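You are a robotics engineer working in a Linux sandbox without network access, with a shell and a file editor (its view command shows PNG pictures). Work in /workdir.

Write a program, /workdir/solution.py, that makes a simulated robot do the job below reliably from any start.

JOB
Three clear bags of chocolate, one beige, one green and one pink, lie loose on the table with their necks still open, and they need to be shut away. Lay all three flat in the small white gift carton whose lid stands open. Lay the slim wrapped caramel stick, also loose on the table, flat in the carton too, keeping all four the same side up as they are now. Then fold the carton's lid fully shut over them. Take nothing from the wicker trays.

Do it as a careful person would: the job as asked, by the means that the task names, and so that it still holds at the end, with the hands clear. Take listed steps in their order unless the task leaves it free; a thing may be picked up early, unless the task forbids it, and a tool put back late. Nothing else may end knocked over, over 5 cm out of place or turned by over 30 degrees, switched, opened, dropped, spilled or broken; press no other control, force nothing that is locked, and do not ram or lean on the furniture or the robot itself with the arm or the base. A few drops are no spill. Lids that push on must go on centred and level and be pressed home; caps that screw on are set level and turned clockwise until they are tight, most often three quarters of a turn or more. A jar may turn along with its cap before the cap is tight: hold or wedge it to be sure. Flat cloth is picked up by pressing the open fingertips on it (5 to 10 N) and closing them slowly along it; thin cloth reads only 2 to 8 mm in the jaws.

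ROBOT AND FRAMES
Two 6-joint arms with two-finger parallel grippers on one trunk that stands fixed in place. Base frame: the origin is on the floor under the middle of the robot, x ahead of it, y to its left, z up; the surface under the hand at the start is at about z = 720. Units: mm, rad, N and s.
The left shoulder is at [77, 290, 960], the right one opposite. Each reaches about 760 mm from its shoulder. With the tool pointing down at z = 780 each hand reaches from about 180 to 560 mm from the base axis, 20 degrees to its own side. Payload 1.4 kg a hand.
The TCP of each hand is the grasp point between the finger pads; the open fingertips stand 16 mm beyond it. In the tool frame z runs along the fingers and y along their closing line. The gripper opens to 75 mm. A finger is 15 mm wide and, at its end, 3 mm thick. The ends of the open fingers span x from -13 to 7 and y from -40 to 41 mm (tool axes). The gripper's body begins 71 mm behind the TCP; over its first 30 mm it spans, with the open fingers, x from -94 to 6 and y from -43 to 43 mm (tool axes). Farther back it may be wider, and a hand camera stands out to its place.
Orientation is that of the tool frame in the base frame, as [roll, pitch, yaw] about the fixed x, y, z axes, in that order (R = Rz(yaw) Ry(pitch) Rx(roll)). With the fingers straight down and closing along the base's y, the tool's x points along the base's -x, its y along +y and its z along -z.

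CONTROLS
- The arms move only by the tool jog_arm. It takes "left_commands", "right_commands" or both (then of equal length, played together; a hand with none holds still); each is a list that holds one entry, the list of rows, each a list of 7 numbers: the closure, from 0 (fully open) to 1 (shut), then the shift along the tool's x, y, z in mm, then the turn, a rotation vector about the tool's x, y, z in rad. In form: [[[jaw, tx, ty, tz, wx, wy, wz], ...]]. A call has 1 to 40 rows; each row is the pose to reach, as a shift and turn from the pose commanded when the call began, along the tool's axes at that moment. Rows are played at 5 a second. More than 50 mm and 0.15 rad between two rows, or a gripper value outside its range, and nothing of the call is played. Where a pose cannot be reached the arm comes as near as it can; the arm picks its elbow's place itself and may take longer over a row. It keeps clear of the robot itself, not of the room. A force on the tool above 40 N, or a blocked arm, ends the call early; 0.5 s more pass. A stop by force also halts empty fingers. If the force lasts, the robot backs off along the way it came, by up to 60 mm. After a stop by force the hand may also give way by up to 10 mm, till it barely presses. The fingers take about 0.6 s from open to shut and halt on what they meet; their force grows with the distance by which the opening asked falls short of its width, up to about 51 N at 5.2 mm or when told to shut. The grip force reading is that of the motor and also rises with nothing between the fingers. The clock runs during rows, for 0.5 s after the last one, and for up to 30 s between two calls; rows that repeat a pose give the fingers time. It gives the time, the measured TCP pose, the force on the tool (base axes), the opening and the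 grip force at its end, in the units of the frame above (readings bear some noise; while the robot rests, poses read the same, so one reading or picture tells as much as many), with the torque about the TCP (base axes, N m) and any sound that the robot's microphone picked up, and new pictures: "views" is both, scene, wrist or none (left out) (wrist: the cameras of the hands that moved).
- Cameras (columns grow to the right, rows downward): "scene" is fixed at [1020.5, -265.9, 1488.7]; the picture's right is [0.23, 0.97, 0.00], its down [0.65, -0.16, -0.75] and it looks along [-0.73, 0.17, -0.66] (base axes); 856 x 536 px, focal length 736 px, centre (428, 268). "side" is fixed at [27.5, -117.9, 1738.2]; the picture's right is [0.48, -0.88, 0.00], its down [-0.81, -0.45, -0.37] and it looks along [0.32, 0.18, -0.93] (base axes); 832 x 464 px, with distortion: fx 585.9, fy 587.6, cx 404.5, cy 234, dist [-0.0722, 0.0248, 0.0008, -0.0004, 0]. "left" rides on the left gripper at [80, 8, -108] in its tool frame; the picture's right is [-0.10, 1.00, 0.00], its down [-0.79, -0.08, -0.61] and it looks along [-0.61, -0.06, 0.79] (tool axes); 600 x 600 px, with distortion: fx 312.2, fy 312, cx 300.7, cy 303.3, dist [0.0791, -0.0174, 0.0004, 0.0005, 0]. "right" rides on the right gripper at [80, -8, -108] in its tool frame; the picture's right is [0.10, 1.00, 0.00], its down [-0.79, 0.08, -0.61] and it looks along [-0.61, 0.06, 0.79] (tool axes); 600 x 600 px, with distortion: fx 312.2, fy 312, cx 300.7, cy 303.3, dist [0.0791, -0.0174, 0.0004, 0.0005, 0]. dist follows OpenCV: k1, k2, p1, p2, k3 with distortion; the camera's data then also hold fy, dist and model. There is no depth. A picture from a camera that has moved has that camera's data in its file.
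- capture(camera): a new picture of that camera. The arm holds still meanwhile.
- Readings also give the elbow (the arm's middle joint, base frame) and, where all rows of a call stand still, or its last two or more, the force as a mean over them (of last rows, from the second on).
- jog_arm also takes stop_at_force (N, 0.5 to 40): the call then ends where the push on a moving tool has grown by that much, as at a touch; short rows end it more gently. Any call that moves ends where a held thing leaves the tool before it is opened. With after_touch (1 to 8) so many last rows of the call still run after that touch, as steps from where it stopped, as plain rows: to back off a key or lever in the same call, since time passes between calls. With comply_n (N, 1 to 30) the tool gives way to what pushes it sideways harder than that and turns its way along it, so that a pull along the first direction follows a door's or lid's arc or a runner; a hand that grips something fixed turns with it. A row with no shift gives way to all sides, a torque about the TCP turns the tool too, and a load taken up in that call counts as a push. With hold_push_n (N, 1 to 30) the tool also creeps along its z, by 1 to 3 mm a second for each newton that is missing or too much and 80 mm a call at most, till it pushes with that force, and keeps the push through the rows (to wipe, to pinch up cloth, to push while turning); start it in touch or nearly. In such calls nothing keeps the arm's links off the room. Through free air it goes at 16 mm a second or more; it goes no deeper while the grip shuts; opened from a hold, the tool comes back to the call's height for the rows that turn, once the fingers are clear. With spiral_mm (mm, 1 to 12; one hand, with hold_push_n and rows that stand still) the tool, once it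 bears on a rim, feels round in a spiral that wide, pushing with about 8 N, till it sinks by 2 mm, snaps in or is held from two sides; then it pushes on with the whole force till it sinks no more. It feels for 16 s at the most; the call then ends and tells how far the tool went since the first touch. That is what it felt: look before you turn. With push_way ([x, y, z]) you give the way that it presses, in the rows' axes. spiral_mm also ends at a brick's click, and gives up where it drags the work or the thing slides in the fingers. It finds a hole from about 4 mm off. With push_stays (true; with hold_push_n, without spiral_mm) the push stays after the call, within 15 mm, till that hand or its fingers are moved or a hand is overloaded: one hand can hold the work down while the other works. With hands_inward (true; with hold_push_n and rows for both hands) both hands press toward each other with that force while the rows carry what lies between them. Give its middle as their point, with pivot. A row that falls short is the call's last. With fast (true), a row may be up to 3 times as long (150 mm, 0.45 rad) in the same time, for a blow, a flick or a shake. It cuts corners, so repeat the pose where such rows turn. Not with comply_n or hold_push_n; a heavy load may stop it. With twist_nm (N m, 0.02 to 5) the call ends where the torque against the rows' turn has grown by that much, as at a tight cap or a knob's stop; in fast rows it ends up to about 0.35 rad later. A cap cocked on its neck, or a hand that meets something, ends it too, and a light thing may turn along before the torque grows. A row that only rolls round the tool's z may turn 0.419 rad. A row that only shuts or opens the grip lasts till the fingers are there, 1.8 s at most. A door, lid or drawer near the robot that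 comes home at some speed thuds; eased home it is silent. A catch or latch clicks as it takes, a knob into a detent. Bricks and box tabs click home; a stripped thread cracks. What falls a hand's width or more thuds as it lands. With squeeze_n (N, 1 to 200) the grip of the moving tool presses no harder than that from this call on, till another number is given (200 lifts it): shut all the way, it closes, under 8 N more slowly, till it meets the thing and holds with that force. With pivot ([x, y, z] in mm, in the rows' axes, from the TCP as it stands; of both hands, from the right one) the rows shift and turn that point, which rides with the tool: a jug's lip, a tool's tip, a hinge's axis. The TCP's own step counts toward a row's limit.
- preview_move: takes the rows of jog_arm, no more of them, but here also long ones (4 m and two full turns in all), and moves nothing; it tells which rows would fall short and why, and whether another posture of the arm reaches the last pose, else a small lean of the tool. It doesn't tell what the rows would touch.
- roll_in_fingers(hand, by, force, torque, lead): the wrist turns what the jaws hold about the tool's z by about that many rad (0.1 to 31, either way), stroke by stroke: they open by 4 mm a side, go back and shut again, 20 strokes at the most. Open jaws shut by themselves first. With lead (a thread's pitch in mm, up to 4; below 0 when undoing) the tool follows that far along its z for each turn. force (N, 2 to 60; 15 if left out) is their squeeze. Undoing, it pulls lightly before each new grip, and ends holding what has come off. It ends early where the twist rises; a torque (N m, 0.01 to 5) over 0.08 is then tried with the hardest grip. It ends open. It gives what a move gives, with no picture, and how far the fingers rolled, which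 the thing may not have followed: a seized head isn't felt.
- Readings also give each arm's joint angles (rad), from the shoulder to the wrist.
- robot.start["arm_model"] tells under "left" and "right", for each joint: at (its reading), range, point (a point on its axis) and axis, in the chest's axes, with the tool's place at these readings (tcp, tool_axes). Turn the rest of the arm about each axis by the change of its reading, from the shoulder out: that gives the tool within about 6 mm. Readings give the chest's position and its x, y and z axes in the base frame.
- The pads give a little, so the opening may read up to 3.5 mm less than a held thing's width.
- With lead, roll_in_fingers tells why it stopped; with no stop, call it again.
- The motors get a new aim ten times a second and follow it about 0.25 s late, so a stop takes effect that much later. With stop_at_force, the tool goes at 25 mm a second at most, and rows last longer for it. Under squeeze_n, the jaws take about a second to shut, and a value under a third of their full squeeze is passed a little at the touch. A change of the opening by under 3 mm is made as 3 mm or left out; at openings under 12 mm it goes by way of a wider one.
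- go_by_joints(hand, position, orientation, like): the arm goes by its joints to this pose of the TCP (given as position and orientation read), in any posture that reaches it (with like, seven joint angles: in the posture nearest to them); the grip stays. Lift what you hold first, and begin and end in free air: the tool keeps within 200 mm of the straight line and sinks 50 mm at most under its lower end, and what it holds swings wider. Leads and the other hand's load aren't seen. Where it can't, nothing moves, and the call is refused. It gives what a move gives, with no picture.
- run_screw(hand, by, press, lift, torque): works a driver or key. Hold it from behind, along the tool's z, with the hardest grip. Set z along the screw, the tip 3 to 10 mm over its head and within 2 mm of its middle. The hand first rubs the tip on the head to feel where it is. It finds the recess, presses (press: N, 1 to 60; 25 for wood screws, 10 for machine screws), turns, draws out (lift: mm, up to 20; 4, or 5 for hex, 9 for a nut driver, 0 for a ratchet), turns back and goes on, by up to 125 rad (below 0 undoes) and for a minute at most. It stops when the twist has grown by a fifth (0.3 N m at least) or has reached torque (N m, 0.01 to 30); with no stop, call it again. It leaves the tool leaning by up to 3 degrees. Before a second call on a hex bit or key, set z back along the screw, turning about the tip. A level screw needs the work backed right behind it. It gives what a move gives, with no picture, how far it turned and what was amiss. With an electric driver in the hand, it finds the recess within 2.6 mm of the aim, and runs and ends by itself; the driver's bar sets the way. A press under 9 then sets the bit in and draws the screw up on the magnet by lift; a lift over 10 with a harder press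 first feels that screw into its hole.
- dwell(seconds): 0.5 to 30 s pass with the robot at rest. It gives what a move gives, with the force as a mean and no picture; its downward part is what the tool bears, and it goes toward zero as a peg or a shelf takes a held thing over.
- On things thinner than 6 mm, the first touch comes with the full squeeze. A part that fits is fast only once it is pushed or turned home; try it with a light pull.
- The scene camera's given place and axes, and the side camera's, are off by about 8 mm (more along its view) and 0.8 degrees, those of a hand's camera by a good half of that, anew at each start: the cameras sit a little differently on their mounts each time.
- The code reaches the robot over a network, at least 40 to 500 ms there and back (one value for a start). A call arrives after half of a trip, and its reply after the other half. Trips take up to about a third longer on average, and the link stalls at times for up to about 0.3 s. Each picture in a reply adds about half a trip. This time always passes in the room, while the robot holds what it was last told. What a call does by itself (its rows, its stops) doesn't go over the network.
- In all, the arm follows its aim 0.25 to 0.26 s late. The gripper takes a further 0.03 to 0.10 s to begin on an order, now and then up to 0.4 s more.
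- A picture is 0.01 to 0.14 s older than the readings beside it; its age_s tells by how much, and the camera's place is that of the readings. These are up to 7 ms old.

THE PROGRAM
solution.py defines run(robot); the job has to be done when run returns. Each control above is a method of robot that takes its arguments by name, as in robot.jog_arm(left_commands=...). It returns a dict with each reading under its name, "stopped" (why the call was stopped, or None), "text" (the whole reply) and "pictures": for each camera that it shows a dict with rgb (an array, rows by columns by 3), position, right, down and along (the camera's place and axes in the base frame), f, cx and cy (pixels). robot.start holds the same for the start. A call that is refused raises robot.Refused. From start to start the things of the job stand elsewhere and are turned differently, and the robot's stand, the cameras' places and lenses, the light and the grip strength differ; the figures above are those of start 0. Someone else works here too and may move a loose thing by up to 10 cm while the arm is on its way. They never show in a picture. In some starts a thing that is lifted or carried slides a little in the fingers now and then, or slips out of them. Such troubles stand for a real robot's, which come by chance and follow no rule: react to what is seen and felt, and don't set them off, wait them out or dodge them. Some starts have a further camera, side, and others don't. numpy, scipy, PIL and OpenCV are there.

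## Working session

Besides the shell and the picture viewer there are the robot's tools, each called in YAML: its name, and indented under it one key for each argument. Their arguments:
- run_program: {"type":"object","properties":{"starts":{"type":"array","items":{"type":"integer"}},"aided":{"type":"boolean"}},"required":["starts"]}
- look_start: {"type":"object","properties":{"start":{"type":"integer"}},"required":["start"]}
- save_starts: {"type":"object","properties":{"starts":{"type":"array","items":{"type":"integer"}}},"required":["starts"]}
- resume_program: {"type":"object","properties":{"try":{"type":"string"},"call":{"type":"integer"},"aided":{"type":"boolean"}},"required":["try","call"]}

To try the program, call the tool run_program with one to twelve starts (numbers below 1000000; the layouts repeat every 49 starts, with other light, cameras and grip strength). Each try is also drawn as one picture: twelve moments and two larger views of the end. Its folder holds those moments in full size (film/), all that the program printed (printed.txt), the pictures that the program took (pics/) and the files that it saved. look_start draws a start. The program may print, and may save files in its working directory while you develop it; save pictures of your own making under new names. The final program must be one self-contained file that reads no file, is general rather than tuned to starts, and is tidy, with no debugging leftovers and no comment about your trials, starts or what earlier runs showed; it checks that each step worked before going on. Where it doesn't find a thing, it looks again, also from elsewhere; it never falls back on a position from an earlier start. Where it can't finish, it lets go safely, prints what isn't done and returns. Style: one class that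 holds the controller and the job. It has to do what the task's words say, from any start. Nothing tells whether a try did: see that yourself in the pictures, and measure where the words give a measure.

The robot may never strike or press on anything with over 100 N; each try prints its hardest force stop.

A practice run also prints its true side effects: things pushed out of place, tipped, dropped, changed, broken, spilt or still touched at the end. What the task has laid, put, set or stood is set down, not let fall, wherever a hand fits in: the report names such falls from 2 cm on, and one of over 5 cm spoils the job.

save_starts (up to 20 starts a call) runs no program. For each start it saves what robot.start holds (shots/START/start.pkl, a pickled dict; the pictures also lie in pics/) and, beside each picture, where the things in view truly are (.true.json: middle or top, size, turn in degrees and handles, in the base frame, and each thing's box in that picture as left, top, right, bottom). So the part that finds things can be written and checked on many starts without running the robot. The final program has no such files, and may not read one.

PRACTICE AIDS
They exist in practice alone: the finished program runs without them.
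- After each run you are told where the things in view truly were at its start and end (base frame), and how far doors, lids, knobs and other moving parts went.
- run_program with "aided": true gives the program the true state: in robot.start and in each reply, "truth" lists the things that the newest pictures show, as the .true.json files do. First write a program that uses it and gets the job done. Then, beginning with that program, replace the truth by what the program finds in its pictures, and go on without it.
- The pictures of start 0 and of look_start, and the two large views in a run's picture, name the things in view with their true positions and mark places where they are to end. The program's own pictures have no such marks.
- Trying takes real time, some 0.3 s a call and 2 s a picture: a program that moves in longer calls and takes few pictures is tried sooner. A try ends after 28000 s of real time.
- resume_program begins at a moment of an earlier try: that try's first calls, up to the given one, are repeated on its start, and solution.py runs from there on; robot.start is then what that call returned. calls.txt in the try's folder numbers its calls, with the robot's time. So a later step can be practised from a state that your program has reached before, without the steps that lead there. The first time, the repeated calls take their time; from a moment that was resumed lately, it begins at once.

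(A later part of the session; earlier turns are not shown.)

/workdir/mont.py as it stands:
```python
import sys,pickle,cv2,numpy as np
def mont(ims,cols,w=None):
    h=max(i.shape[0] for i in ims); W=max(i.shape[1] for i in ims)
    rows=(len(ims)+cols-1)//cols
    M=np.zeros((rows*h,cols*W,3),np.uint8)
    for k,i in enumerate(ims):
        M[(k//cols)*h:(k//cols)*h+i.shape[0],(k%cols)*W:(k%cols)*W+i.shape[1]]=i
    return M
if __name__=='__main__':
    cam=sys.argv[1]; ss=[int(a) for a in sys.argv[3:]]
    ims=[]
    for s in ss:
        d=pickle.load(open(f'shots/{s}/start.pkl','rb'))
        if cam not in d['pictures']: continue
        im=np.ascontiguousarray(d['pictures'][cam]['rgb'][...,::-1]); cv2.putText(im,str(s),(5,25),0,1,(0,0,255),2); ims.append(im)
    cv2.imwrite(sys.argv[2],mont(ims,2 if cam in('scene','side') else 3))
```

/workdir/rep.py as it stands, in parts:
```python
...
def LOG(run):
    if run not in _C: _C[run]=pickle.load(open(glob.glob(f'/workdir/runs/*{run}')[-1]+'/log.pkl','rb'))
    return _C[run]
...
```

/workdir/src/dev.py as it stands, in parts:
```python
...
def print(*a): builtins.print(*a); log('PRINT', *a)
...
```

```bash
cd /workdir && cat src/f_job.py src/dev.py build.sh ed.py rep.py
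```

```text
    # ------------------------------------------------------------------ getting ready

    def park(self, arm):
        """Draw an arm back, high and to its own side, with its camera on the table."""
        side = HANDS[arm.hand]
        self.travel(arm, self.joints_for(arm, hand_pose(shift(330, 300 * side, 990), -0.8 * side, 0.3))[0])
        self.set_jaw(arm, JAW)

    def prepare(self):
        """Find the carton, calibrate the arms and cameras on it and map the table."""
        for arm in self.arms.values():
            self.park(arm)
        self.carton = self.search_carton([self.look(name) for name in self.nudges])
        if not self.carton:
            raise RuntimeError("the carton is not to be seen")
        views = []
        for arm in self.arms.values():
            self.calibrate(arm, views)
        for name in self.nudges:
            view = self.look(name)
            fit = self.fit_carton(view, *self.align_carton(view, self.carton.frame, [self.carton.lid], 60, 3.5 * DEG))
            if self.best_fit([fit], 0.7):
                nudge = self.carton.frame @ inv(fit.frame)
                self.nudges[name], view.camera = nudge @ self.nudges[name], nudge @ view.camera
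                views.append(view)
        self.note_packets([view for view in views if not view.hand])
        self.map_clutter(views)

    def calibrate(self, arm, views):
        """Add views of the carton from unlike postures till they agree on the arm's errors."""
        choices = self.viewpoints(arm, place_of(self.carton.frame, [15, 0, 55]))
        novelty = np.full(len(choices), np.inf)
        for _ in range(10):
            goal = choices[novelty.argmax()]
            novelty = np.minimum(novelty, norm(choices - goal, axis=1))
            self.travel(arm, goal)
            view, lid = self.look(arm.hand), self.carton.lid
            fit = self.best_fit([self.fit_carton(view, *self.align_carton(
                view, self.carton.frame @ spin("z", flip), [lid], 72, 12.5 * DEG, span(24, 12)), doubt=30)
                for flip in ((0,) if views else (0, np.pi))], 0.75)
            if fit:
                view.carton = inv(view.camera) @ fit.frame
                view.weight = np.linalg.cholesky(inv(4 * fit.spread + np.diag([0.1] * 3 + [4e-6] * 3))).T
                views.append(view)
                self.carton = Record(frame=self.fit_arms(views), lid=lid)
                own = [view for view in views if view.name == arm.hand]
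                if len(own) >= 5 and max(view.miss for view in views) < 4:
                    return self.park(arm)
                if len(own) >= 5:
                    del views[np.argmax([view.miss for view in views])]
        raise RuntimeError(f"the {arm.hand} hand's views of the carton disagree")

    def fit_arms(self, views):
        """Fit joint offsets, sag and camera mounts to views of the carton. Gives the carton's frame."""
        arms = [arm for arm in self.arms.values() if any(view.name == arm.hand for view in views)]
        joints = [np.array([view.joints for view in views if view.name == arm.hand]) for arm in arms]
        cartons, weights = np.array([view.carton for view in views]), np.array([view.weight for view in views])
        guess = levelled(views[0].camera @ cartons[0])

        def apply(x):
            for arm, own in zip(arms, x[3:].reshape(-1, 18)):
                arm.offset, arm.sag = own[:6] * MISREAD, SAG * (1 + 0.3 * own[6:12])
                arm.mount = arm.given_mount @ pose(3 * own[12:15], 0.4 * DEG * own[15:])
            carton = guess @ shift(*30 * x[:2]) @ spin("z", x[2] / 20)
            cameras = np.concatenate([self.tool_at(arm, q) @ arm.mount for arm, q in zip(arms, joints)])
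            errors = inv(carton) @ cameras @ cartons
            return carton, cameras, np.c_[errors[:, :3, 3], turn_of(errors)]

        def misfit(x):
            return np.r_[(weights @ apply(x)[2][..., None]).ravel(), x[3:]]

        carton, cameras, errors = apply(least_squares(misfit, np.zeros(3 + 18 * len(arms)), max_nfev=30).x)
        for view, camera, error in zip(views, cameras, errors):
            view.camera, view.miss = camera, norm(error[:3])
        return carton

    def survey(self):
        """With both arms out of the way, see where the carton and the loose packets are now."""
        for arm in self.arms.values():
            self.park(arm)
        views = [self.look(name) for name in (*self.nudges, *HANDS)]
        self.track_carton(views)
        self.note_packets(views)
        return views

    # ------------------------------------------------------------------ packing

    def find(self, shape):
        """Loose packets of this shape, looked for from more places till one shows."""
        views = self.survey()
        for x, y in ((330, 0), (330, -200), (330, 200), (560, 250), (560, -150), (560, 50), (330, 400)):
            for arm in self.arms.values():
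                if y * HANDS[arm.hand] > -100 and not any(p.shape is shape for p in self.loose):
                    self.travel(arm, self.viewpoints(arm, (x, y, TABLE))[0])
                    views.append(self.look(arm.hand))
                    self.note_packets(views)
                    self.park(arm)
        found = [packet for packet in self.loose if packet.shape is shape]
        if not found:
            raise RuntimeError(f"no loose {shape.name} is to be seen")
        return found

    def refind(self, arm, packet, reach):
        """Look at a packet from close by and bring its frame up to date."""
        seen = self.fit_packet(self.look(arm.hand), packet.shape, packet.frame, reach)
        if seen.outline + seen.sweet < 0.7:
            raise RuntimeError(f"the {packet.shape.name} is not where it was seen")
        packet.frame = seen.frame

    def pick(self, packet):
        """Grip a packet by its long edges and lift it. Gives the plan that was followed."""
        plan, arm, shape = self.plan_grip(packet), None, packet.shape
        for _ in range(2):
            if plan.arm is not arm:
                arm = plan.arm
                choices = self.viewpoints(arm, place_of(packet.frame, [0, 0, 5]), (230, 280, 340), 30)[:25]
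                near = self.joints_for(arm, packet.frame @ plan.grip)[0]
                self.travel(arm, choices[norm(choices - near, axis=1).argmin()])
                self.refind(arm, packet, 24)
                plan = self.plan_grip(packet)
                if plan.arm is not arm:
                    self.park(arm)
        arm = plan.arm
        self.tried.append((arm.hand, self.joints_for(arm, packet.frame @ plan.grip)[0]))
        self.set_jaw(arm, plan.opening)
        self.travel(arm, self.joints_for(arm, shift(z=28) @ packet.frame @ plan.grip)[0])
        self.refind(arm, packet, 10)
        self.slide(arm, shift(z=15) @ packet.frame @ plan.grip, within=1.5)
        if self.lower(arm, packet.frame @ plan.grip) > 6:
            raise RuntimeError(f"a finger has come down on something beside the {shape.name}")
        self.set_jaw(arm, 0)
        arm.held = Record(shape=shape, frame=inv(plan.hold), origin=packet.frame)
        self.loose = [other for other in self.loose if other is not packet]
        self.check_grip(arm)
        self.lift(arm, 35)
        self.check_hold(arm, self.look(arm.hand), 1.0)
        return plan

    def check_grip(self, arm):
        if not -5 < self.opening(arm) - arm.held.shape.grip < 12:
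            raise RuntimeError(f"the {arm.held.shape.name} is not in the {arm.hand} hand")

    def check_hold(self, arm, view, film):
        """See how the packet lies in the fingers now."""
        self.check_grip(arm)
        tool, squashed = self.tool_at(arm), Record(**vars(arm.held.shape))
        squashed.film, squashed.sweet = np.array([squashed.film, squashed.sweet]) * [1, 0.9]
        seen = self.fit_packet(view, squashed, tool @ arm.held.frame, 14, 15.5 * DEG, film, False)
        arm.held.frame = inv(tool) @ seen.frame

    def landing(self, arm, spot):
        """The tool pose that lays the held packet on the spot, or on the stack in the carton."""
        shape = arm.held.shape
        frames, price = self.berths(shape) if spot is None else (spot[None], 0)
        tools = frames @ inv(arm.held.frame)
        cost = price + self.rate(arm, tools, shape.grip + RELEASE, 40)
        cost += 0.2 * norm(self.joints_for(arm, tools)[0] - self.joints(arm), axis=1)
        if not np.isfinite(cost.min()):
            raise RuntimeError(f"the {shape.name} can't be set down as it is held")
        return tools[cost.argmin()]

    def lay(self, arm, spot):
        """Set the held packet down on the spot, or in the carton, and see that it lies there."""
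        shape, level = arm.held.shape, self.stack_height() if spot is None else 0
        rise = RIM + 24 - level if spot is None else 35
        self.travel(arm, self.joints_for(arm, shift(z=rise) @ self.landing(arm, spot))[0])
        if spot is None:
            view = self.look(arm.hand)
            self.track_carton([view])
            self.check_hold(arm, view, 0.0)
        tool = self.landing(arm, spot)
        self.travel(arm, self.joints_for(arm, shift(z=rise - 10) @ tool)[0])
        self.slide(arm, shift(z=rise - 14) @ tool)
        self.slide(arm, shift(z=9) @ tool, within=1.5)
        if self.lower(arm, tool) > 6:
            raise RuntimeError(f"the {shape.name} has come down on something")
        frame = shift(z=level) @ levelled(self.tool_at(arm) @ arm.held.frame)
        self.set_jaw(arm, self.opening(arm) + RELEASE)
        arm.held = None
        self.lift(arm, rise)
        self.set_jaw(arm, JAW)
        packet = self.fit_packet(self.look(arm.hand), shape, frame, 14, 15.5 * DEG, 0.0, False)
        if spot is None:
            self.packed.append(packet)

    def pack(self, shape):
        """Bring one loose packet into the carton, by way of the table if one grip won't do."""
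        for _ in range(3):
            plan = self.pick(self.find(shape)[0])
            self.lay(plan.arm, plan.spot)
            self.tried = []
            if plan.spot is None:
                return
        raise RuntimeError(f"the {shape.name} gets no nearer to the carton")

    # ------------------------------------------------------------------ the lid

    def see_lid(self, arm):
        """Look at the carton and measure how far its lid stands open."""
        for goal in self.viewpoints(arm, place_of(self.carton.frame, [0, 0, RIM]))[:30:10]:
            self.travel(arm, goal)
            view = self.look(arm.hand)
            fit = self.best_fit([self.fit_carton(view, *self.align_carton(
                view, self.carton.frame, lids * DEG, 40, 15.5 * DEG))
                for lids in (np.arange(1), np.arange(4, 40, 4), np.arange(40, 125, 6))], 0.7)
            if fit:
                self.carton = Record(frame=levelled(fit.frame), lid=max(fit.lid, 0))
                return
        raise RuntimeError("the lid is not to be seen")

    def shut_lid(self):
        """Fold the lid down with the fingertips, press it home and see that it is shut."""
        self.survey()
        arm, tools = self.plan_fold()
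        self.set_jaw(arm, 0)
        joints = self.joints_for(arm, tools)[0]
        self.travel(arm, joints[0])
        self.follow(arm, joints[1:], 8)
        self.lower(arm, shift(z=TABLE + RIM + 1 - place_of(tools[-1], TIP)[2]) @ tools[-1], (12, 20))
        self.lift(arm, 60)
        self.carton.lid = 0.0
        self.see_lid(arm)
        if self.carton.lid > 2 * DEG:
            raise RuntimeError(f"the lid stands {self.carton.lid / DEG:.0f} degrees open")

    # ------------------------------------------------------------------ the job

    def let_go(self):
        """After a failed step: put back what is held, open the hands and raise them."""
        for arm in self.arms.values():
            if arm.held and abs(self.opening(arm) - arm.held.shape.grip) < 10:
                self.lay(arm, arm.held.origin)
            arm.held = None
            if self.tool_at(arm)[2, 3] < TABLE + 80:
                self.set_jaw(arm, max(arm.jaw, self.opening(arm) + RELEASE))
                self.lift(arm, 60)

    def attempt(self, step, *arguments):
        """Do a step, anew after each setback. Tells whether it was done."""
        for _ in range(5):
            try:
                self.let_go()
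                step(*arguments)
                return True
            except (RuntimeError, self.robot.Refused) as setback:
                print(f"Setback: {setback}.")
        return False

    def run(self):
        steps = [("finding the carton", self.prepare)]
        steps += [(f"laying the {which} bag in", self.pack, BAG) for which in ("first", "second", "third")]
        steps += [("laying the caramel stick in", self.pack, STICK), ("shutting the lid", self.shut_lid)]
        while steps and self.attempt(*steps[0][1:]):
            del steps[0]
        for arm in self.arms.values():
            self.attempt(self.park, arm)
        print("Not done: " + ", ".join(step[0] for step in steps) + "." if steps else "The job is done.")


def run(robot):
    CartonPacker(robot).run()


# ---------------------------------------------------------------- DEV ONLY
import builtins, pickle, time, traceback, os
np.set_printoptions(precision=1, suppress=True, linewidth=200)
cv2.setNumThreads(1)
_f = open('out.txt', 'a'); _S = Record(truth={}, n=0, pics=[], job=None, clock=0, t0=time.time())
def log(*a): builtins.print(f'[{_S.n}]', *a, file=_f, flush=True)
def print(*a): builtins.print(*a); log('PRINT', *a)
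_N = ['filled almond bag', 'filled matcha bag', 'filled strawberry bag', 'spare caramel slim stick']
def _upd(r):
    t = r.get('truth')
    for a in (t['things'] if isinstance(t, dict) else t) if t else (): _S.truth[a['name']] = a
def _fr(f): return f'{f[:3, 3]}/{yaw_of(f) / DEG:.1f}'
def _perr(f):
    c = [(norm(f[:2, 3] - _S.truth[n]['centre'][:2]), n) for n in _N if n in _S.truth]
    if not c: return ''
    t = _S.truth[min(c)[1]]; e = inv(shift(*t['centre']) @ shift(z=-4) @ spin('z', (t['yaw'] + 90) * DEG)) @ f
    return f"ERR {t['name'].split()[1]} {_fr(e)} sz{t['size'][2]:.0f}" + (f" tilt{t['tilt']}" if 'tilt' in t else '')
def _cerr(f):
    t = _S.truth.get('gift carton')
    return 'ERR ' + _fr(inv(on_table(*t.get('top', t.get('centre'))[:2], t['yaw'] * DEG)) @ f) if t else ''
class _R:
    def __init__(s, r): s.r = r; s.start = r.start; s.Refused = r.Refused; _upd(r.start)
    def __getattr__(s, n):
        def f(**k):
            t = time.time(); r = getattr(s.r, n)(**k); _S.times[n] = round(_S.times.get(n, 0) + time.time() - t, 1); _S.n += 1; _upd(r); _S.clock = r.get('clock', _S.clock)
            x = [l for l in r['text'].split('\n') if l and not l.startswith(('left_', 'right_', 'clock', 'chest', 'left joints', 'right joints'))]
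            if n == 'jog_arm' and (x or r['stopped']): log('  TEXT', r['stopped'], x)
            for c, p in (r.get('pictures') or {}).items():
                j = _S.job
                _S.pics.append(dict(name=c, call=_S.n, pic={**p, 'rgb': cv2.imencode('.jpg', p['rgb'][..., ::-1], [1, 94, cv2.IMWRITE_JPEG_SAMPLING_FACTOR, cv2.IMWRITE_JPEG_SAMPLING_FACTOR_444])[1]},
                                    truth={k: v for k, v in _S.truth.items() if k in _N or 'carton' in k}, why=[f.name for f in traceback.extract_stack() if f.name not in ('g', 'f', 'look', '<listcomp>')][-1],
                                    state=pickle.dumps({k: v for k, v in vars(j).items() if k not in ('robot', 'clutter', 'readings')} | {'readings': {k: v for k, v in j.readings.items() if k not in ('pictures', 'truth')}})))
            return r
        return f
def _wrap(name, fmt):
    if not hasattr(CartonPacker, name): return
    o = getattr(CartonPacker, name)
    def g(s, *a, **k):
        r = o(s, *a, **k)
        try:
            t = fmt(s, r, *a, **k)
            if t is not None: log(name, t)
        except Exception as e: log(name, 'LOGFAIL', repr(e))
        return r
    setattr(CartonPacker, name, g)
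def _in(n): return any(f.name == n for f in traceback.extract_stack())
_wrap('calibrate', lambda s, r, a, V: f"n{len(V)} miss{np.array([v.miss for v in V])} {_cerr(s.carton.frame)}" + ''.join(f"\n    off{a.offset / DEG} sag{a.sag[1:5] * 1e3} m{(inv(a.given_mount) @ a.mount)[:3, 3]}" for a in s.arms.values()) if a.hand == 'right' else None)
_fo = CartonPacker.follow; _S.moves = []; _S.times = {}
def _follow(s, a, W, *x, **k):
    e = dict(n=_S.n, hand=a.hand, here=s.joints(a), lead=a.lead.copy(), W=np.array(W), why=traceback.extract_stack()[-2].name, held=bool(a.held)); _S.moves.append(e)
    r = _fo(s, a, W, *x, **k); e.update(got=s.joints(a), lead2=a.lead.copy()); return r
CartonPacker.follow = _follow
_wrap('fit_carton', lambda s, r, v, *a, **k: None if _in('search_carton') or (r.share > .8 and (_in('survey') or _in('calibrate'))) else f"p{len(_S.pics) - 1} {v.name} met{r.met} share{r.share:.2f} lid{r.lid / DEG:.1f} {_cerr(r.frame)}")
_wrap('search_carton', lambda s, r, *a: f"{_fr(r.frame)} met{r.met} share{r.share:.2f} {_cerr(r.frame)}" if r else 'NONE')
_wrap('track_carton', lambda s, r, *a: f"{_fr(s.carton.frame)} lid{s.carton.lid / DEG:.1f} {_cerr(s.carton.frame)}" if _in('survey') else None)
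_wrap('note_packets', lambda s, r, V: f"p{len(_S.pics) - 1} " + ' | '.join(f"{p.shape.name[:3]} {p.view} {p.score:.2f} {p.frame[:2, 3].round()}" for p in s.loose))
_wrap('fit_packet', lambda s, r, v, sh, f, *a, **k: None if _in('spot_packets') else f"p{len(_S.pics) - 1} {_S.pics[-1]['why']} o{r.outline:.2f} s{r.sweet:.2f} r{r.rosy:.2f} p{r.pale:.2f} moved{_fr(inv(f) @ r.frame)} {_perr(r.frame)}")
_wrap('plan_grip', lambda s, b, p: f"{b.cost:.1f} {b.arm.hand} p{np.arcsin(-b.hold[2, 0]) / DEG:.0f} s{wrap(np.arctan2(b.grip[1, 1], b.grip[0, 1]) - np.pi / 2, np.pi) / DEG:.0f} l{np.arcsin(b.grip[2, 1]) / DEG:.0f} a{place_of(b.grip, TIP)[0]:.0f} w{b.opening:.0f} {'' if b.spot is None else 'RELAY ' + _fr(b.spot)}")
_wrap('slide', lambda s, r, a, t, *x, **k: f"miss{s.tool_at(a)[:3, 3] - t[:3, 3]}" if norm(s.tool_at(a)[:3, 3] - t[:3, 3]) > 2 else None)
_wrap('lower', lambda s, r, a, t, *x, **k: f"h{r:.1f} d{s.tool_at(a)[:2, 3] - t[:2, 3]} rot{turn_of(inv(t) @ s.tool_at(a)) / DEG} F{s.readings[a.hand + '_force']}")
_wrap('set_jaw', lambda s, r, a, w: f"w{s.opening(a)}" if w == 0 else None)
_wrap('plan_fold', lambda s, r: f"{r[0].hand} x{(inv(s.carton.frame) @ r[1][0])[:3, 0]} z{(inv(s.carton.frame) @ r[1][0])[:3, 2]} at{(inv(s.carton.frame) @ r[1][0])[:3, 3]}")
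_wrap('attempt', lambda s, r, st, *a: f"{st.__name__} {r} clock{_S.clock} real{time.time() - _S.t0:.0f} cpu{time.process_time():.0f}" if st.__name__ != 'park' else None)
def run(robot):
    _S.job = CartonPacker(_R(robot))
    try: _S.job.run()
    except Exception: log(traceback.format_exc()); raise
    finally: log(_S.times, len(_S.pics)); pickle.dump(dict(pics=_S.pics, moves=_S.moves, clutter=_S.job.clutter), open('log.pkl', 'wb'))
#!/bin/sh
cd /workdir; cat src/a_head.py src/b_geo.py src/c_arm.py src/d_see.py src/e_plan.py src/f_job.py > prog.py
if [ "$1" = final ]; then cp prog.py solution.py; else cat prog.py src/dev.py > solution.py; fi
python3 -c "import ast;ast.parse(open('solution.py').read())"; wc -l prog.py
def ed(name,*pairs):
    p=f'/workdir/src/{name}.py'; s=open(p).read()
    for a,b in zip(pairs[::2],pairs[1::2]):
        if isinstance(a,tuple):
            i=s.index(a[0]); k=s.index(a[1],i) if a[1] else len(s); s=s[:i]+b+s[k:]
        else:
            assert s.count(a)==1,(name,s.count(a),a); s=s.replace(a,b)
    open(p,'w').write(s)
import sys,pickle,glob,time,os
from mont import mont
exec(open('/workdir/prog.py').read())
np.set_printoptions(precision=2,suppress=True,linewidth=190)
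cv2.setNumThreads(1)
_C={}
def LOG(run):
    if run not in _C: _C[run]=pickle.load(open(glob.glob(f'/workdir/runs/*{run}')[-1]+'/log.pkl','rb'))
    return _C[run]
def get(run,i):
    e=LOG(run)['pics'][i]; j=CartonPacker.__new__(CartonPacker); vars(j).update(pickle.loads(e['state'])); j.clutter=LOG(run)['clutter']
    p={**e['pic'],'rgb':cv2.imdecode(e['pic']['rgb'],1)[...,::-1]}; j.robot=Record(capture=lambda camera:{'pictures':{camera:p}})
    return j,j.look(e['name']),e
def draw(j,v,carton=None,packets=()):
    im=np.ascontiguousarray(v.rgb[...,::-1]).astype(np.uint8); c=carton or j.carton
    if c:
        pts,_=carton_edges((inv(c.frame)@v.camera)[:3,3],c.lid)
        for u in project(v,carry(c.frame,pts)): cv2.circle(im,tuple(np.round(u*8).astype(int).tolist()),10,(0,0,255),-1,shift=3)
    for p in packets:
        for m,h,z in((0,p.shape.film,4),(p.shape.sweet_at,p.shape.sweet,p.shape.thick-1)):
            cv2.polylines(im,[np.round(8*project(v,carry(p.frame,np.array([[m+a*h[0],b*h[1],z] for a,b in((1,1),(1,-1),(-1,-1),(-1,1))])))).astype(np.int32)],True,(255,0,0),1,shift=3)
    return im
if __name__=='__main__':
    ims=[]
    for a in sys.argv[1:]:
        if '_' in a: run=a; continue
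        j,v,e=get(run,int(a)); arm=j.arms.get(v.name)
        im=draw(j,v,None,j.loose+([Record(shape=arm.held.shape,frame=j.tool_at(arm)@arm.held.frame)] if arm and arm.held else []))
        im=im[:450] if v.hand else im; k=min(480/im.shape[1],360/im.shape[0]); im=cv2.resize(im,None,fx=k,fy=k,interpolation=cv2.INTER_AREA)
        cv2.putText(im,f"{a} {e['why']}",(4,16),0,.55,(255,0,0),2); ims.append(im)
    cv2.imwrite('/workdir/v/a.png',mont(ims,min(3,len(ims))))
```

```bash
cd /workdir && cat runs/009_start1/out.txt | cut -c1-220 | tail -60; ls runs; df -h . | tail -1
```

```text
[91] fit_packet p35 refind o0.74 s0.74 r0.14 p0.93 moved[2.  1.1 0. ]/1.5 ERR strawberry [-26.3  -3.8   0. ]/-1.0 sz8 tilt0
[91] plan_grip 0.0 left p7 s0 l0 a-12 w70 
[94] fit_packet p36 refind o0.71 s0.84 r0.17 p0.90 moved[-1.1 -1.9  0. ]/-3.0 ERR strawberry [-27.4  -5.8   0. ]/-4.0 sz8 tilt0
[99] lower h-0.4 d[ 2.1 -0.4] rot[-0.3 -0.1 -0. ] F[-3.5, -0.4, 1.9]
[100] set_jaw w42.2
[102] fit_packet p37 pick o0.52 s0.65 r0.16 p0.91 moved[2. 1. 0.]/0.0 ERR strawberry [-26.2  -6.2  -0.3]/-3.5 sz8 tilt0
[104] fit_carton p38 left met36 share0.73 lid119.8 ERR [  9.7 -21.8  -0.8]/-2.9
[104] fit_packet p38 lay o0.12 s0.73 r0.17 p0.91 moved[1. 0. 0.]/-0.0 ERR almond [17.1  6.7 63. ]/177.6 sz8 tilt0
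[110] lower h0.0 d[ 1.  -1.7] rot[-0.4 -0.2 -0. ] F[-4.5, 3.3, 4.1]
[114] fit_packet p39 lay o0.00 s0.86 r0.17 p0.91 moved[2. 3. 0.]/-0.0 ERR almond [19.4  6.1  8.5]/177.1 sz8 tilt0
[114] attempt pack True clock271.3 real400 cpu46
[121] track_carton [426.   58.4 720. ]/-5.3 lid120.0 ERR [ 11.  -19.1   0. ]/-2.3
[121] note_packets p43 bag right 2.25 [401. -76.] | car scene 2.04 [646. 159.]
[121] plan_grip 0.0 left p7 s0 l0 a-12 w70 
[123] fit_packet p44 refind o0.63 s0.90 r-0.17 p0.82 moved[ 1. -2.  0.]/0.0 ERR matcha [ -6.1 -19.1   0. ]/-3.0 sz8 tilt0
[123] plan_grip 0.0 left p7 s0 l0 a-12 w70 
[126] fit_packet p45 refind o0.52 s0.85 r-0.17 p0.81 moved[-4.1  3.9  0. ]/1.5 ERR matcha [-10.  -14.9   0. ]/-1.5 sz8 tilt0
[131] lower h2.0 d[-3.2  0.3] rot[ 0.8 -0.1 -0. ] F[-7.2, 8.5, 0.8]
[132] set_jaw w42.0
[134] fit_packet p46 pick o0.71 s0.69 r-0.18 p0.79 moved[4.  0.8 0. ]/-3.0 ERR matcha [ -7.7 -18.2   4.1]/-3.6 sz8 tilt1
[136] fit_carton p47 left met36 share0.48 lid120.0 ERR [ 11.7 -30.1  -0.8]/-2.4
[140] search_carton [423.2  58.3 720.6]/-5.6 met125 share0.99 ERR [  8.2 -19.3   0.6]/-2.6
[140] fit_packet p51 track_carton o0.23 s0.74 r-0.17 p0.82 moved[-0.  0. -0.]/1.5 ERR almond [19.4  8.1 58.9]/179.3 sz8 tilt0
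[147] lower h-0.2 d[ 0.8 -1.9] rot[-0.1 -0.2  0.2] F[-2.6, 0.4, 2.9]
[151] fit_packet p52 lay o0.00 s0.86 r-0.17 p0.82 moved[0.9 3.  0. ]/1.5 ERR almond [19.3  3.4 17. ]/178.7 sz8 tilt0
[151] attempt pack True clock339.1 real506 cpu57
[158] track_carton [425.   59.2 720. ]/-5.1 lid120.4 ERR [ 10.  -18.3   0. ]/-2.1
[158] note_packets p56 car scene 2.03 [646. 158.]
[158] plan_grip 7.7 left p38 s45 l4 a20 w75 
[160] fit_packet p57 refind o0.64 s0.50 r0.08 p0.75 moved[ 5. -6.  0.]/0.0 ERR caramel [28.1 19.7  1. ]/-3.0 sz7 tilt0
[160] plan_grip 4.2 left p45 s-15 l-4 a-28 w61 
[161] PRINT Setback: the left arm has no clear way.
[167] track_carton [425.8  59.8 720. ]/-5.2 lid120.0 ERR [ 10.7 -17.6   0. ]/-2.2
[167] note_packets p61 car scene 2.03 [646. 158.]
[167] plan_grip 7.7 left p38 s45 l4 a20 w75 
[169] fit_packet p62 refind o0.64 s0.51 r0.08 p0.74 moved[ 5. -6.  0.]/0.0 ERR caramel [28.1 19.7  1. ]/-3.0 sz7 tilt0
[169] plan_grip 5.2 left p45 s-15 l-4 a-28 w61 
[170] PRINT Setback: the left arm has no clear way.
[176] track_carton [425.5  60.3 720. ]/-5.1 lid119.8 ERR [ 10.4 -17.2   0. ]/-2.1
[176] note_packets p66 car scene 2.04 [646. 158.]
[176] plan_grip 7.7 left p38 s45 l4 a20 w75 
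[178] fit_packet p67 refind o0.64 s0.49 r0.08 p0.75 moved[ 5. -7.  0.]/0.0 ERR caramel [28.1 18.7  1. ]/-3.0 sz7 tilt0
[178] plan_grip 6.0 left p45 s-15 l-4 a-28 w61 
[179] PRINT Setback: the left arm has no clear way.
[185] track_carton [424.2  59.7 720. ]/-5.1 lid119.9 ERR [  9.2 -17.8   0. ]/-2.1
[185] note_packets p71 car scene 2.03 [646. 159.]
[185] plan_grip 6.5 left p45 s-30 l0 a-45 w70 
[187] fit_packet p72 refind o0.78 s0.51 r0.08 p0.77 moved[ 3.8 -6.1  0. ]/-1.5 ERR caramel [26.  19.7  1. ]/-4.5 sz7 tilt0
[187] plan_grip 6.4 left p45 s-15 l-4 a-28 w61 
[190] fit_packet p73 refind o0.00 s0.00 r0.04 p0.93 moved[-11.2  -8.6   0. ]/-7.5 ERR caramel [14.1 12.   1. ]/-12.0 sz7 tilt0
[190] PRINT Setback: the caramel stick is not where it was seen.
[192] PRINT Setback: the left arm has no clear way.
[192] attempt pack False clock462.7 real692 cpu108
[192] PRINT Setback: the left arm has no clear way.
[192] PRINT Setback: the left arm has no clear way.
[192] PRINT Setback: the left arm has no clear way.
[192] PRINT Setback: the left arm has no clear way.
[192] PRINT Setback: the left arm has no clear way.
[192] PRINT Not done: laying the caramel stick in, shutting the lid.
[192] {'jog_arm': 484.4, 'capture': 98.0} 74
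003_start0
005_start0
005_start1
005_start2
005_start4
006_start0
007_start0
008_start0
009_start1
009_start18
009_start2
009_start3
/dev/vda        252G  2.0G   80G   3% /
```

```bash
cd /workdir && grep -n -B12 -A12 "not in the left" runs/009_start2/out.txt | cut -c1-200; cat t_plan.py summ.py
```

```text
52-[130] lower h-2.0 d[ 1.4 -0.9] rot[0.2 0.1 0.1] F[-9.3, -7.7, 0.1]
53-[134] fit_packet p45 lay o0.00 s0.72 r0.06 p0.80 moved[-6.  0.  0.]/0.0 ERR strawberry [ 3.2 -7.4  8. ]/-0.9 sz8 tilt0
54-[134] attempt pack True clock299.3 real447 cpu45
55-[141] track_carton [461.9  22.7 720. ]/-100.8 lid120.9 ERR [9.  8.6 0. ]/-0.8
56-[141] note_packets p49 car scene 2.07 [674. 131.] | car left 1.30 [818. 338.]
57-[141] plan_grip 2.2 left p45 s-30 l0 a-12 w70 
58-[143] fit_packet p50 refind o0.79 s0.37 r0.09 p0.75 moved[14.9 -3.4  0. ]/-1.5 ERR caramel [12.5 11.6  1. ]/-1.5 sz7 tilt0
59-[143] plan_grip 2.4 left p45 s-30 l0 a-28 w70 
60-[146] fit_packet p51 refind o0.61 s0.49 r0.08 p0.78 moved[-1.9 -2.1  0. ]/1.5 ERR caramel [10.5  9.6  1. ]/-0.0 sz7 tilt0
61-[149] slide miss[ 0.2 -3.5 -1. ]
62-[151] lower h-1.3 d[0.7 3. ] rot[-0.4 -0.  -0.4] F[-3.3, 0.3, -0.5]
63-[152] set_jaw w0.0
64:[152] PRINT Setback: the caramel stick is not in the left hand.
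65-[160] track_carton [462.   22.7 720. ]/-100.8 lid121.0 ERR [8.9 8.7 0. ]/-0.8
66-[160] note_packets p55 car scene 2.13 [669. 142.] | car left 1.32 [821. 338.]
67-[160] plan_grip 2.0 left p45 s-30 l0 a-12 w70 
68-[162] fit_packet p56 refind o0.77 s0.35 r0.10 p0.75 moved[15. -1.  0.]/0.0 ERR caramel [ 7.4 13.4  1. ]/-2.5 sz7 tilt0
69-[162] plan_grip 1.7 left p38 s-30 l0 a-12 w70 
70-[165] fit_packet p57 refind o0.68 s0.49 r0.09 p0.76 moved[-2.  -1.1  0. ]/1.5 ERR caramel [ 5.4 12.4  1. ]/-1.0 sz7 tilt0
71-[169] lower h-4.3 d[2.3 1.5] rot[-0.2 -0.3 -0.3] F[-7.5, 3.0, 2.3]
72-[170] set_jaw w28.4
73-[172] fit_packet p58 pick o0.25 s0.71 r0.07 p0.85 moved[-7.   0.8 -0. ]/1.5 ERR caramel [-4.1 14.9 -2.5]/-1.9 sz7 tilt1
74-[174] fit_carton p59 left met53 share0.87 lid121.0 ERR [ 9.8  9.3 -0.9]/-0.6
75-[174] fit_packet p59 lay o0.16 s0.61 r0.06 p0.81 moved[ 1. -0.  0.]/-1.5 ERR strawberry [ 2.7 -6.3 50.9]/177.7 sz8 tilt0
76-[182] lower h-1.8 d[ 2.5 -2. ] rot[ 0.3 -0.9 -0.3] F[-0.6, 0.3, 1.3]
import sys,pickle,time
from summ import truth
exec(''.join(open(f'src/{n}.py').read() for n in('a_head','b_geo','c_arm','d_see','e_plan')))
np.set_printoptions(precision=2,suppress=True,linewidth=170)
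N={'filled almond bag':BAG,'filled matcha bag':BAG,'filled strawberry bag':BAG,'spare caramel slim stick':STICK}
def setup(s):
    d=pickle.load(open(f'shots/{s}/start.pkl','rb')); j=CartonPacker(Record(start=d)); T=truth(s); g=T['gift carton']; gc=g.get('top',g.get('centre'))
    j.carton=Record(frame=on_table(*gc[:2],g['yaw']*DEG),lid=LID_OPEN)
    j.loose=[Record(frame=on_table(*T[n]['centre'][:2],(T[n]['yaw']+90)*DEG),shape=N[n]) for n in N]
    for h,a in j.arms.items():
        q=np.zeros(7); q[JOINTS]=j.joints_for(a,hand_pose(shift(270,330*HANDS[h],960),-.6*HANDS[h],-.15))[0]; j.readings[h+'_joint angles']=q
    return j
def one(s):
    j=setup(s); o=f'{s:2d}'; t=time.time()
    for k,p in enumerate(list(j.loose)):
        yaw,d=grid((-np.pi/2,np.pi/2),span(16.1*DEG,8*DEG))
        P=j.plan_transfer(p,j.carton.frame@spin('z',yaw+d)@shift(3,0,4+8.5*k),abs(d)/(12*DEG),55-8.5*k); i=np.argmin([a.cost for a in P]); b=P[i]
        if np.isfinite(b.cost):
            g=b.grip; o+=f" |{b.cost:4.1f}{b.arm.hand[0]} p{np.arcsin(-b.hold[2,0])/DEG:3.0f} s{wrap(np.arctan2(g[1,1],g[0,1])-np.pi/2,np.pi)/DEG:3.0f} l{np.arcsin(g[2,1])/DEG:2.0f} a{place_of(g,TIP)[0]:3.0f} t{turn_of(b.tilt)[0]/DEG:3.0f},{turn_of(b.tilt)[1]/DEG:2.0f},{d[i]/DEG:3.0f}"
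        else: o+=' |  NONE'+' '*30
        j.loose=j.loose[1:]
    return o+f' {time.time()-t:.0f}s'
if __name__=='__main__':
    j=setup(0); a=j.arms['left']; q=np.random.default_rng(0).uniform([-1,0,.8,-1,.6,-2],[1,1.5,2,1.4,2.5,2],(200,6)); q2,r=j.joints_for(a,j.tool_at(a,q)); print(np.percentile(abs(q2-q).max(1),[50,90,100])*1e3)
    from multiprocessing import Pool
    print(*Pool(2).map(one,range(30)),sep='\n')
import json,glob,pickle,sys,os
import numpy as np
def truth(s):
    T={}
    for f in sorted(glob.glob(f'shots/{s}/pics/*.true.json')):
        for t in json.load(open(f))['things']:
            T.setdefault(t['name'],t)
    return T
if __name__=='__main__':
  for s in sorted(int(x) for x in os.listdir('shots')):
    T=truth(s); d=pickle.load(open(f'shots/{s}/start.pkl','rb'))
    o=f'{s:2d} '
    c=T.get('gift carton'); l=T.get('gift carton lid')
    if c: o+=f"C{c['top']} {c['size']} y{c['yaw']:.0f} "
    if l: o+=f"lid {l['now']} piv{l['pivot']} h{l['handles']} "
    print(o)
    o='     '
    for n in ['filled almond bag','filled matcha bag','filled strawberry bag','spare caramel slim stick']:
        t=T.get(n)
        o+= f"{n.split()[1][:3]}({t['centre'][0]:.0f},{t['centre'][1]:.0f},{t['centre'][2]:.0f}) y{t['yaw']:.0f} {[int(a) for a in t['size']]} " if t else f'{n} NONE '
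    print(o)
    print('     ',list(d['pictures']), d['pictures']['scene']['position'], d['pictures']['scene']['rgb'].shape, d['left_position'], d['right_position'], d['chest position'])
```

```bash
cd /workdir && python3 rep.py 009_start2 50 51 57 009_start1 57 72 73 && python3 - <<'E'
from rep import *
for i in (51,52,55,57):
    e=LOG('009_start2')['pics'][i]; print(i,e['why'],e['truth']['spare caramel slim stick'])
E
```

```text
51 refind {'name': 'spare caramel slim stick', 'centre': [662.0, 140.0, 723.0], 'size': [29.0, 116.0, 7.0], 'yaw': 135.0, 'tilt': 0, 'foot_top_z': [720.0, 727.0]}
52 survey {'name': 'spare caramel slim stick', 'centre': [655.0, 152.0, 723.0], 'size': [29.0, 116.0, 7.0], 'yaw': 118.0, 'tilt': 0, 'foot_top_z': [720.0, 727.0]}
55 survey {'name': 'spare caramel slim stick', 'centre': [655.0, 152.0, 723.0], 'size': [29.0, 116.0, 7.0], 'yaw': 118.0, 'tilt': 0, 'foot_top_z': [720.0, 727.0]}
57 refind {'name': 'spare caramel slim stick', 'centre': [655.0, 152.0, 723.0], 'size': [29.0, 116.0, 7.0], 'yaw': 118.0, 'tilt': 0, 'foot_top_z': [720.0, 727.0]}
```

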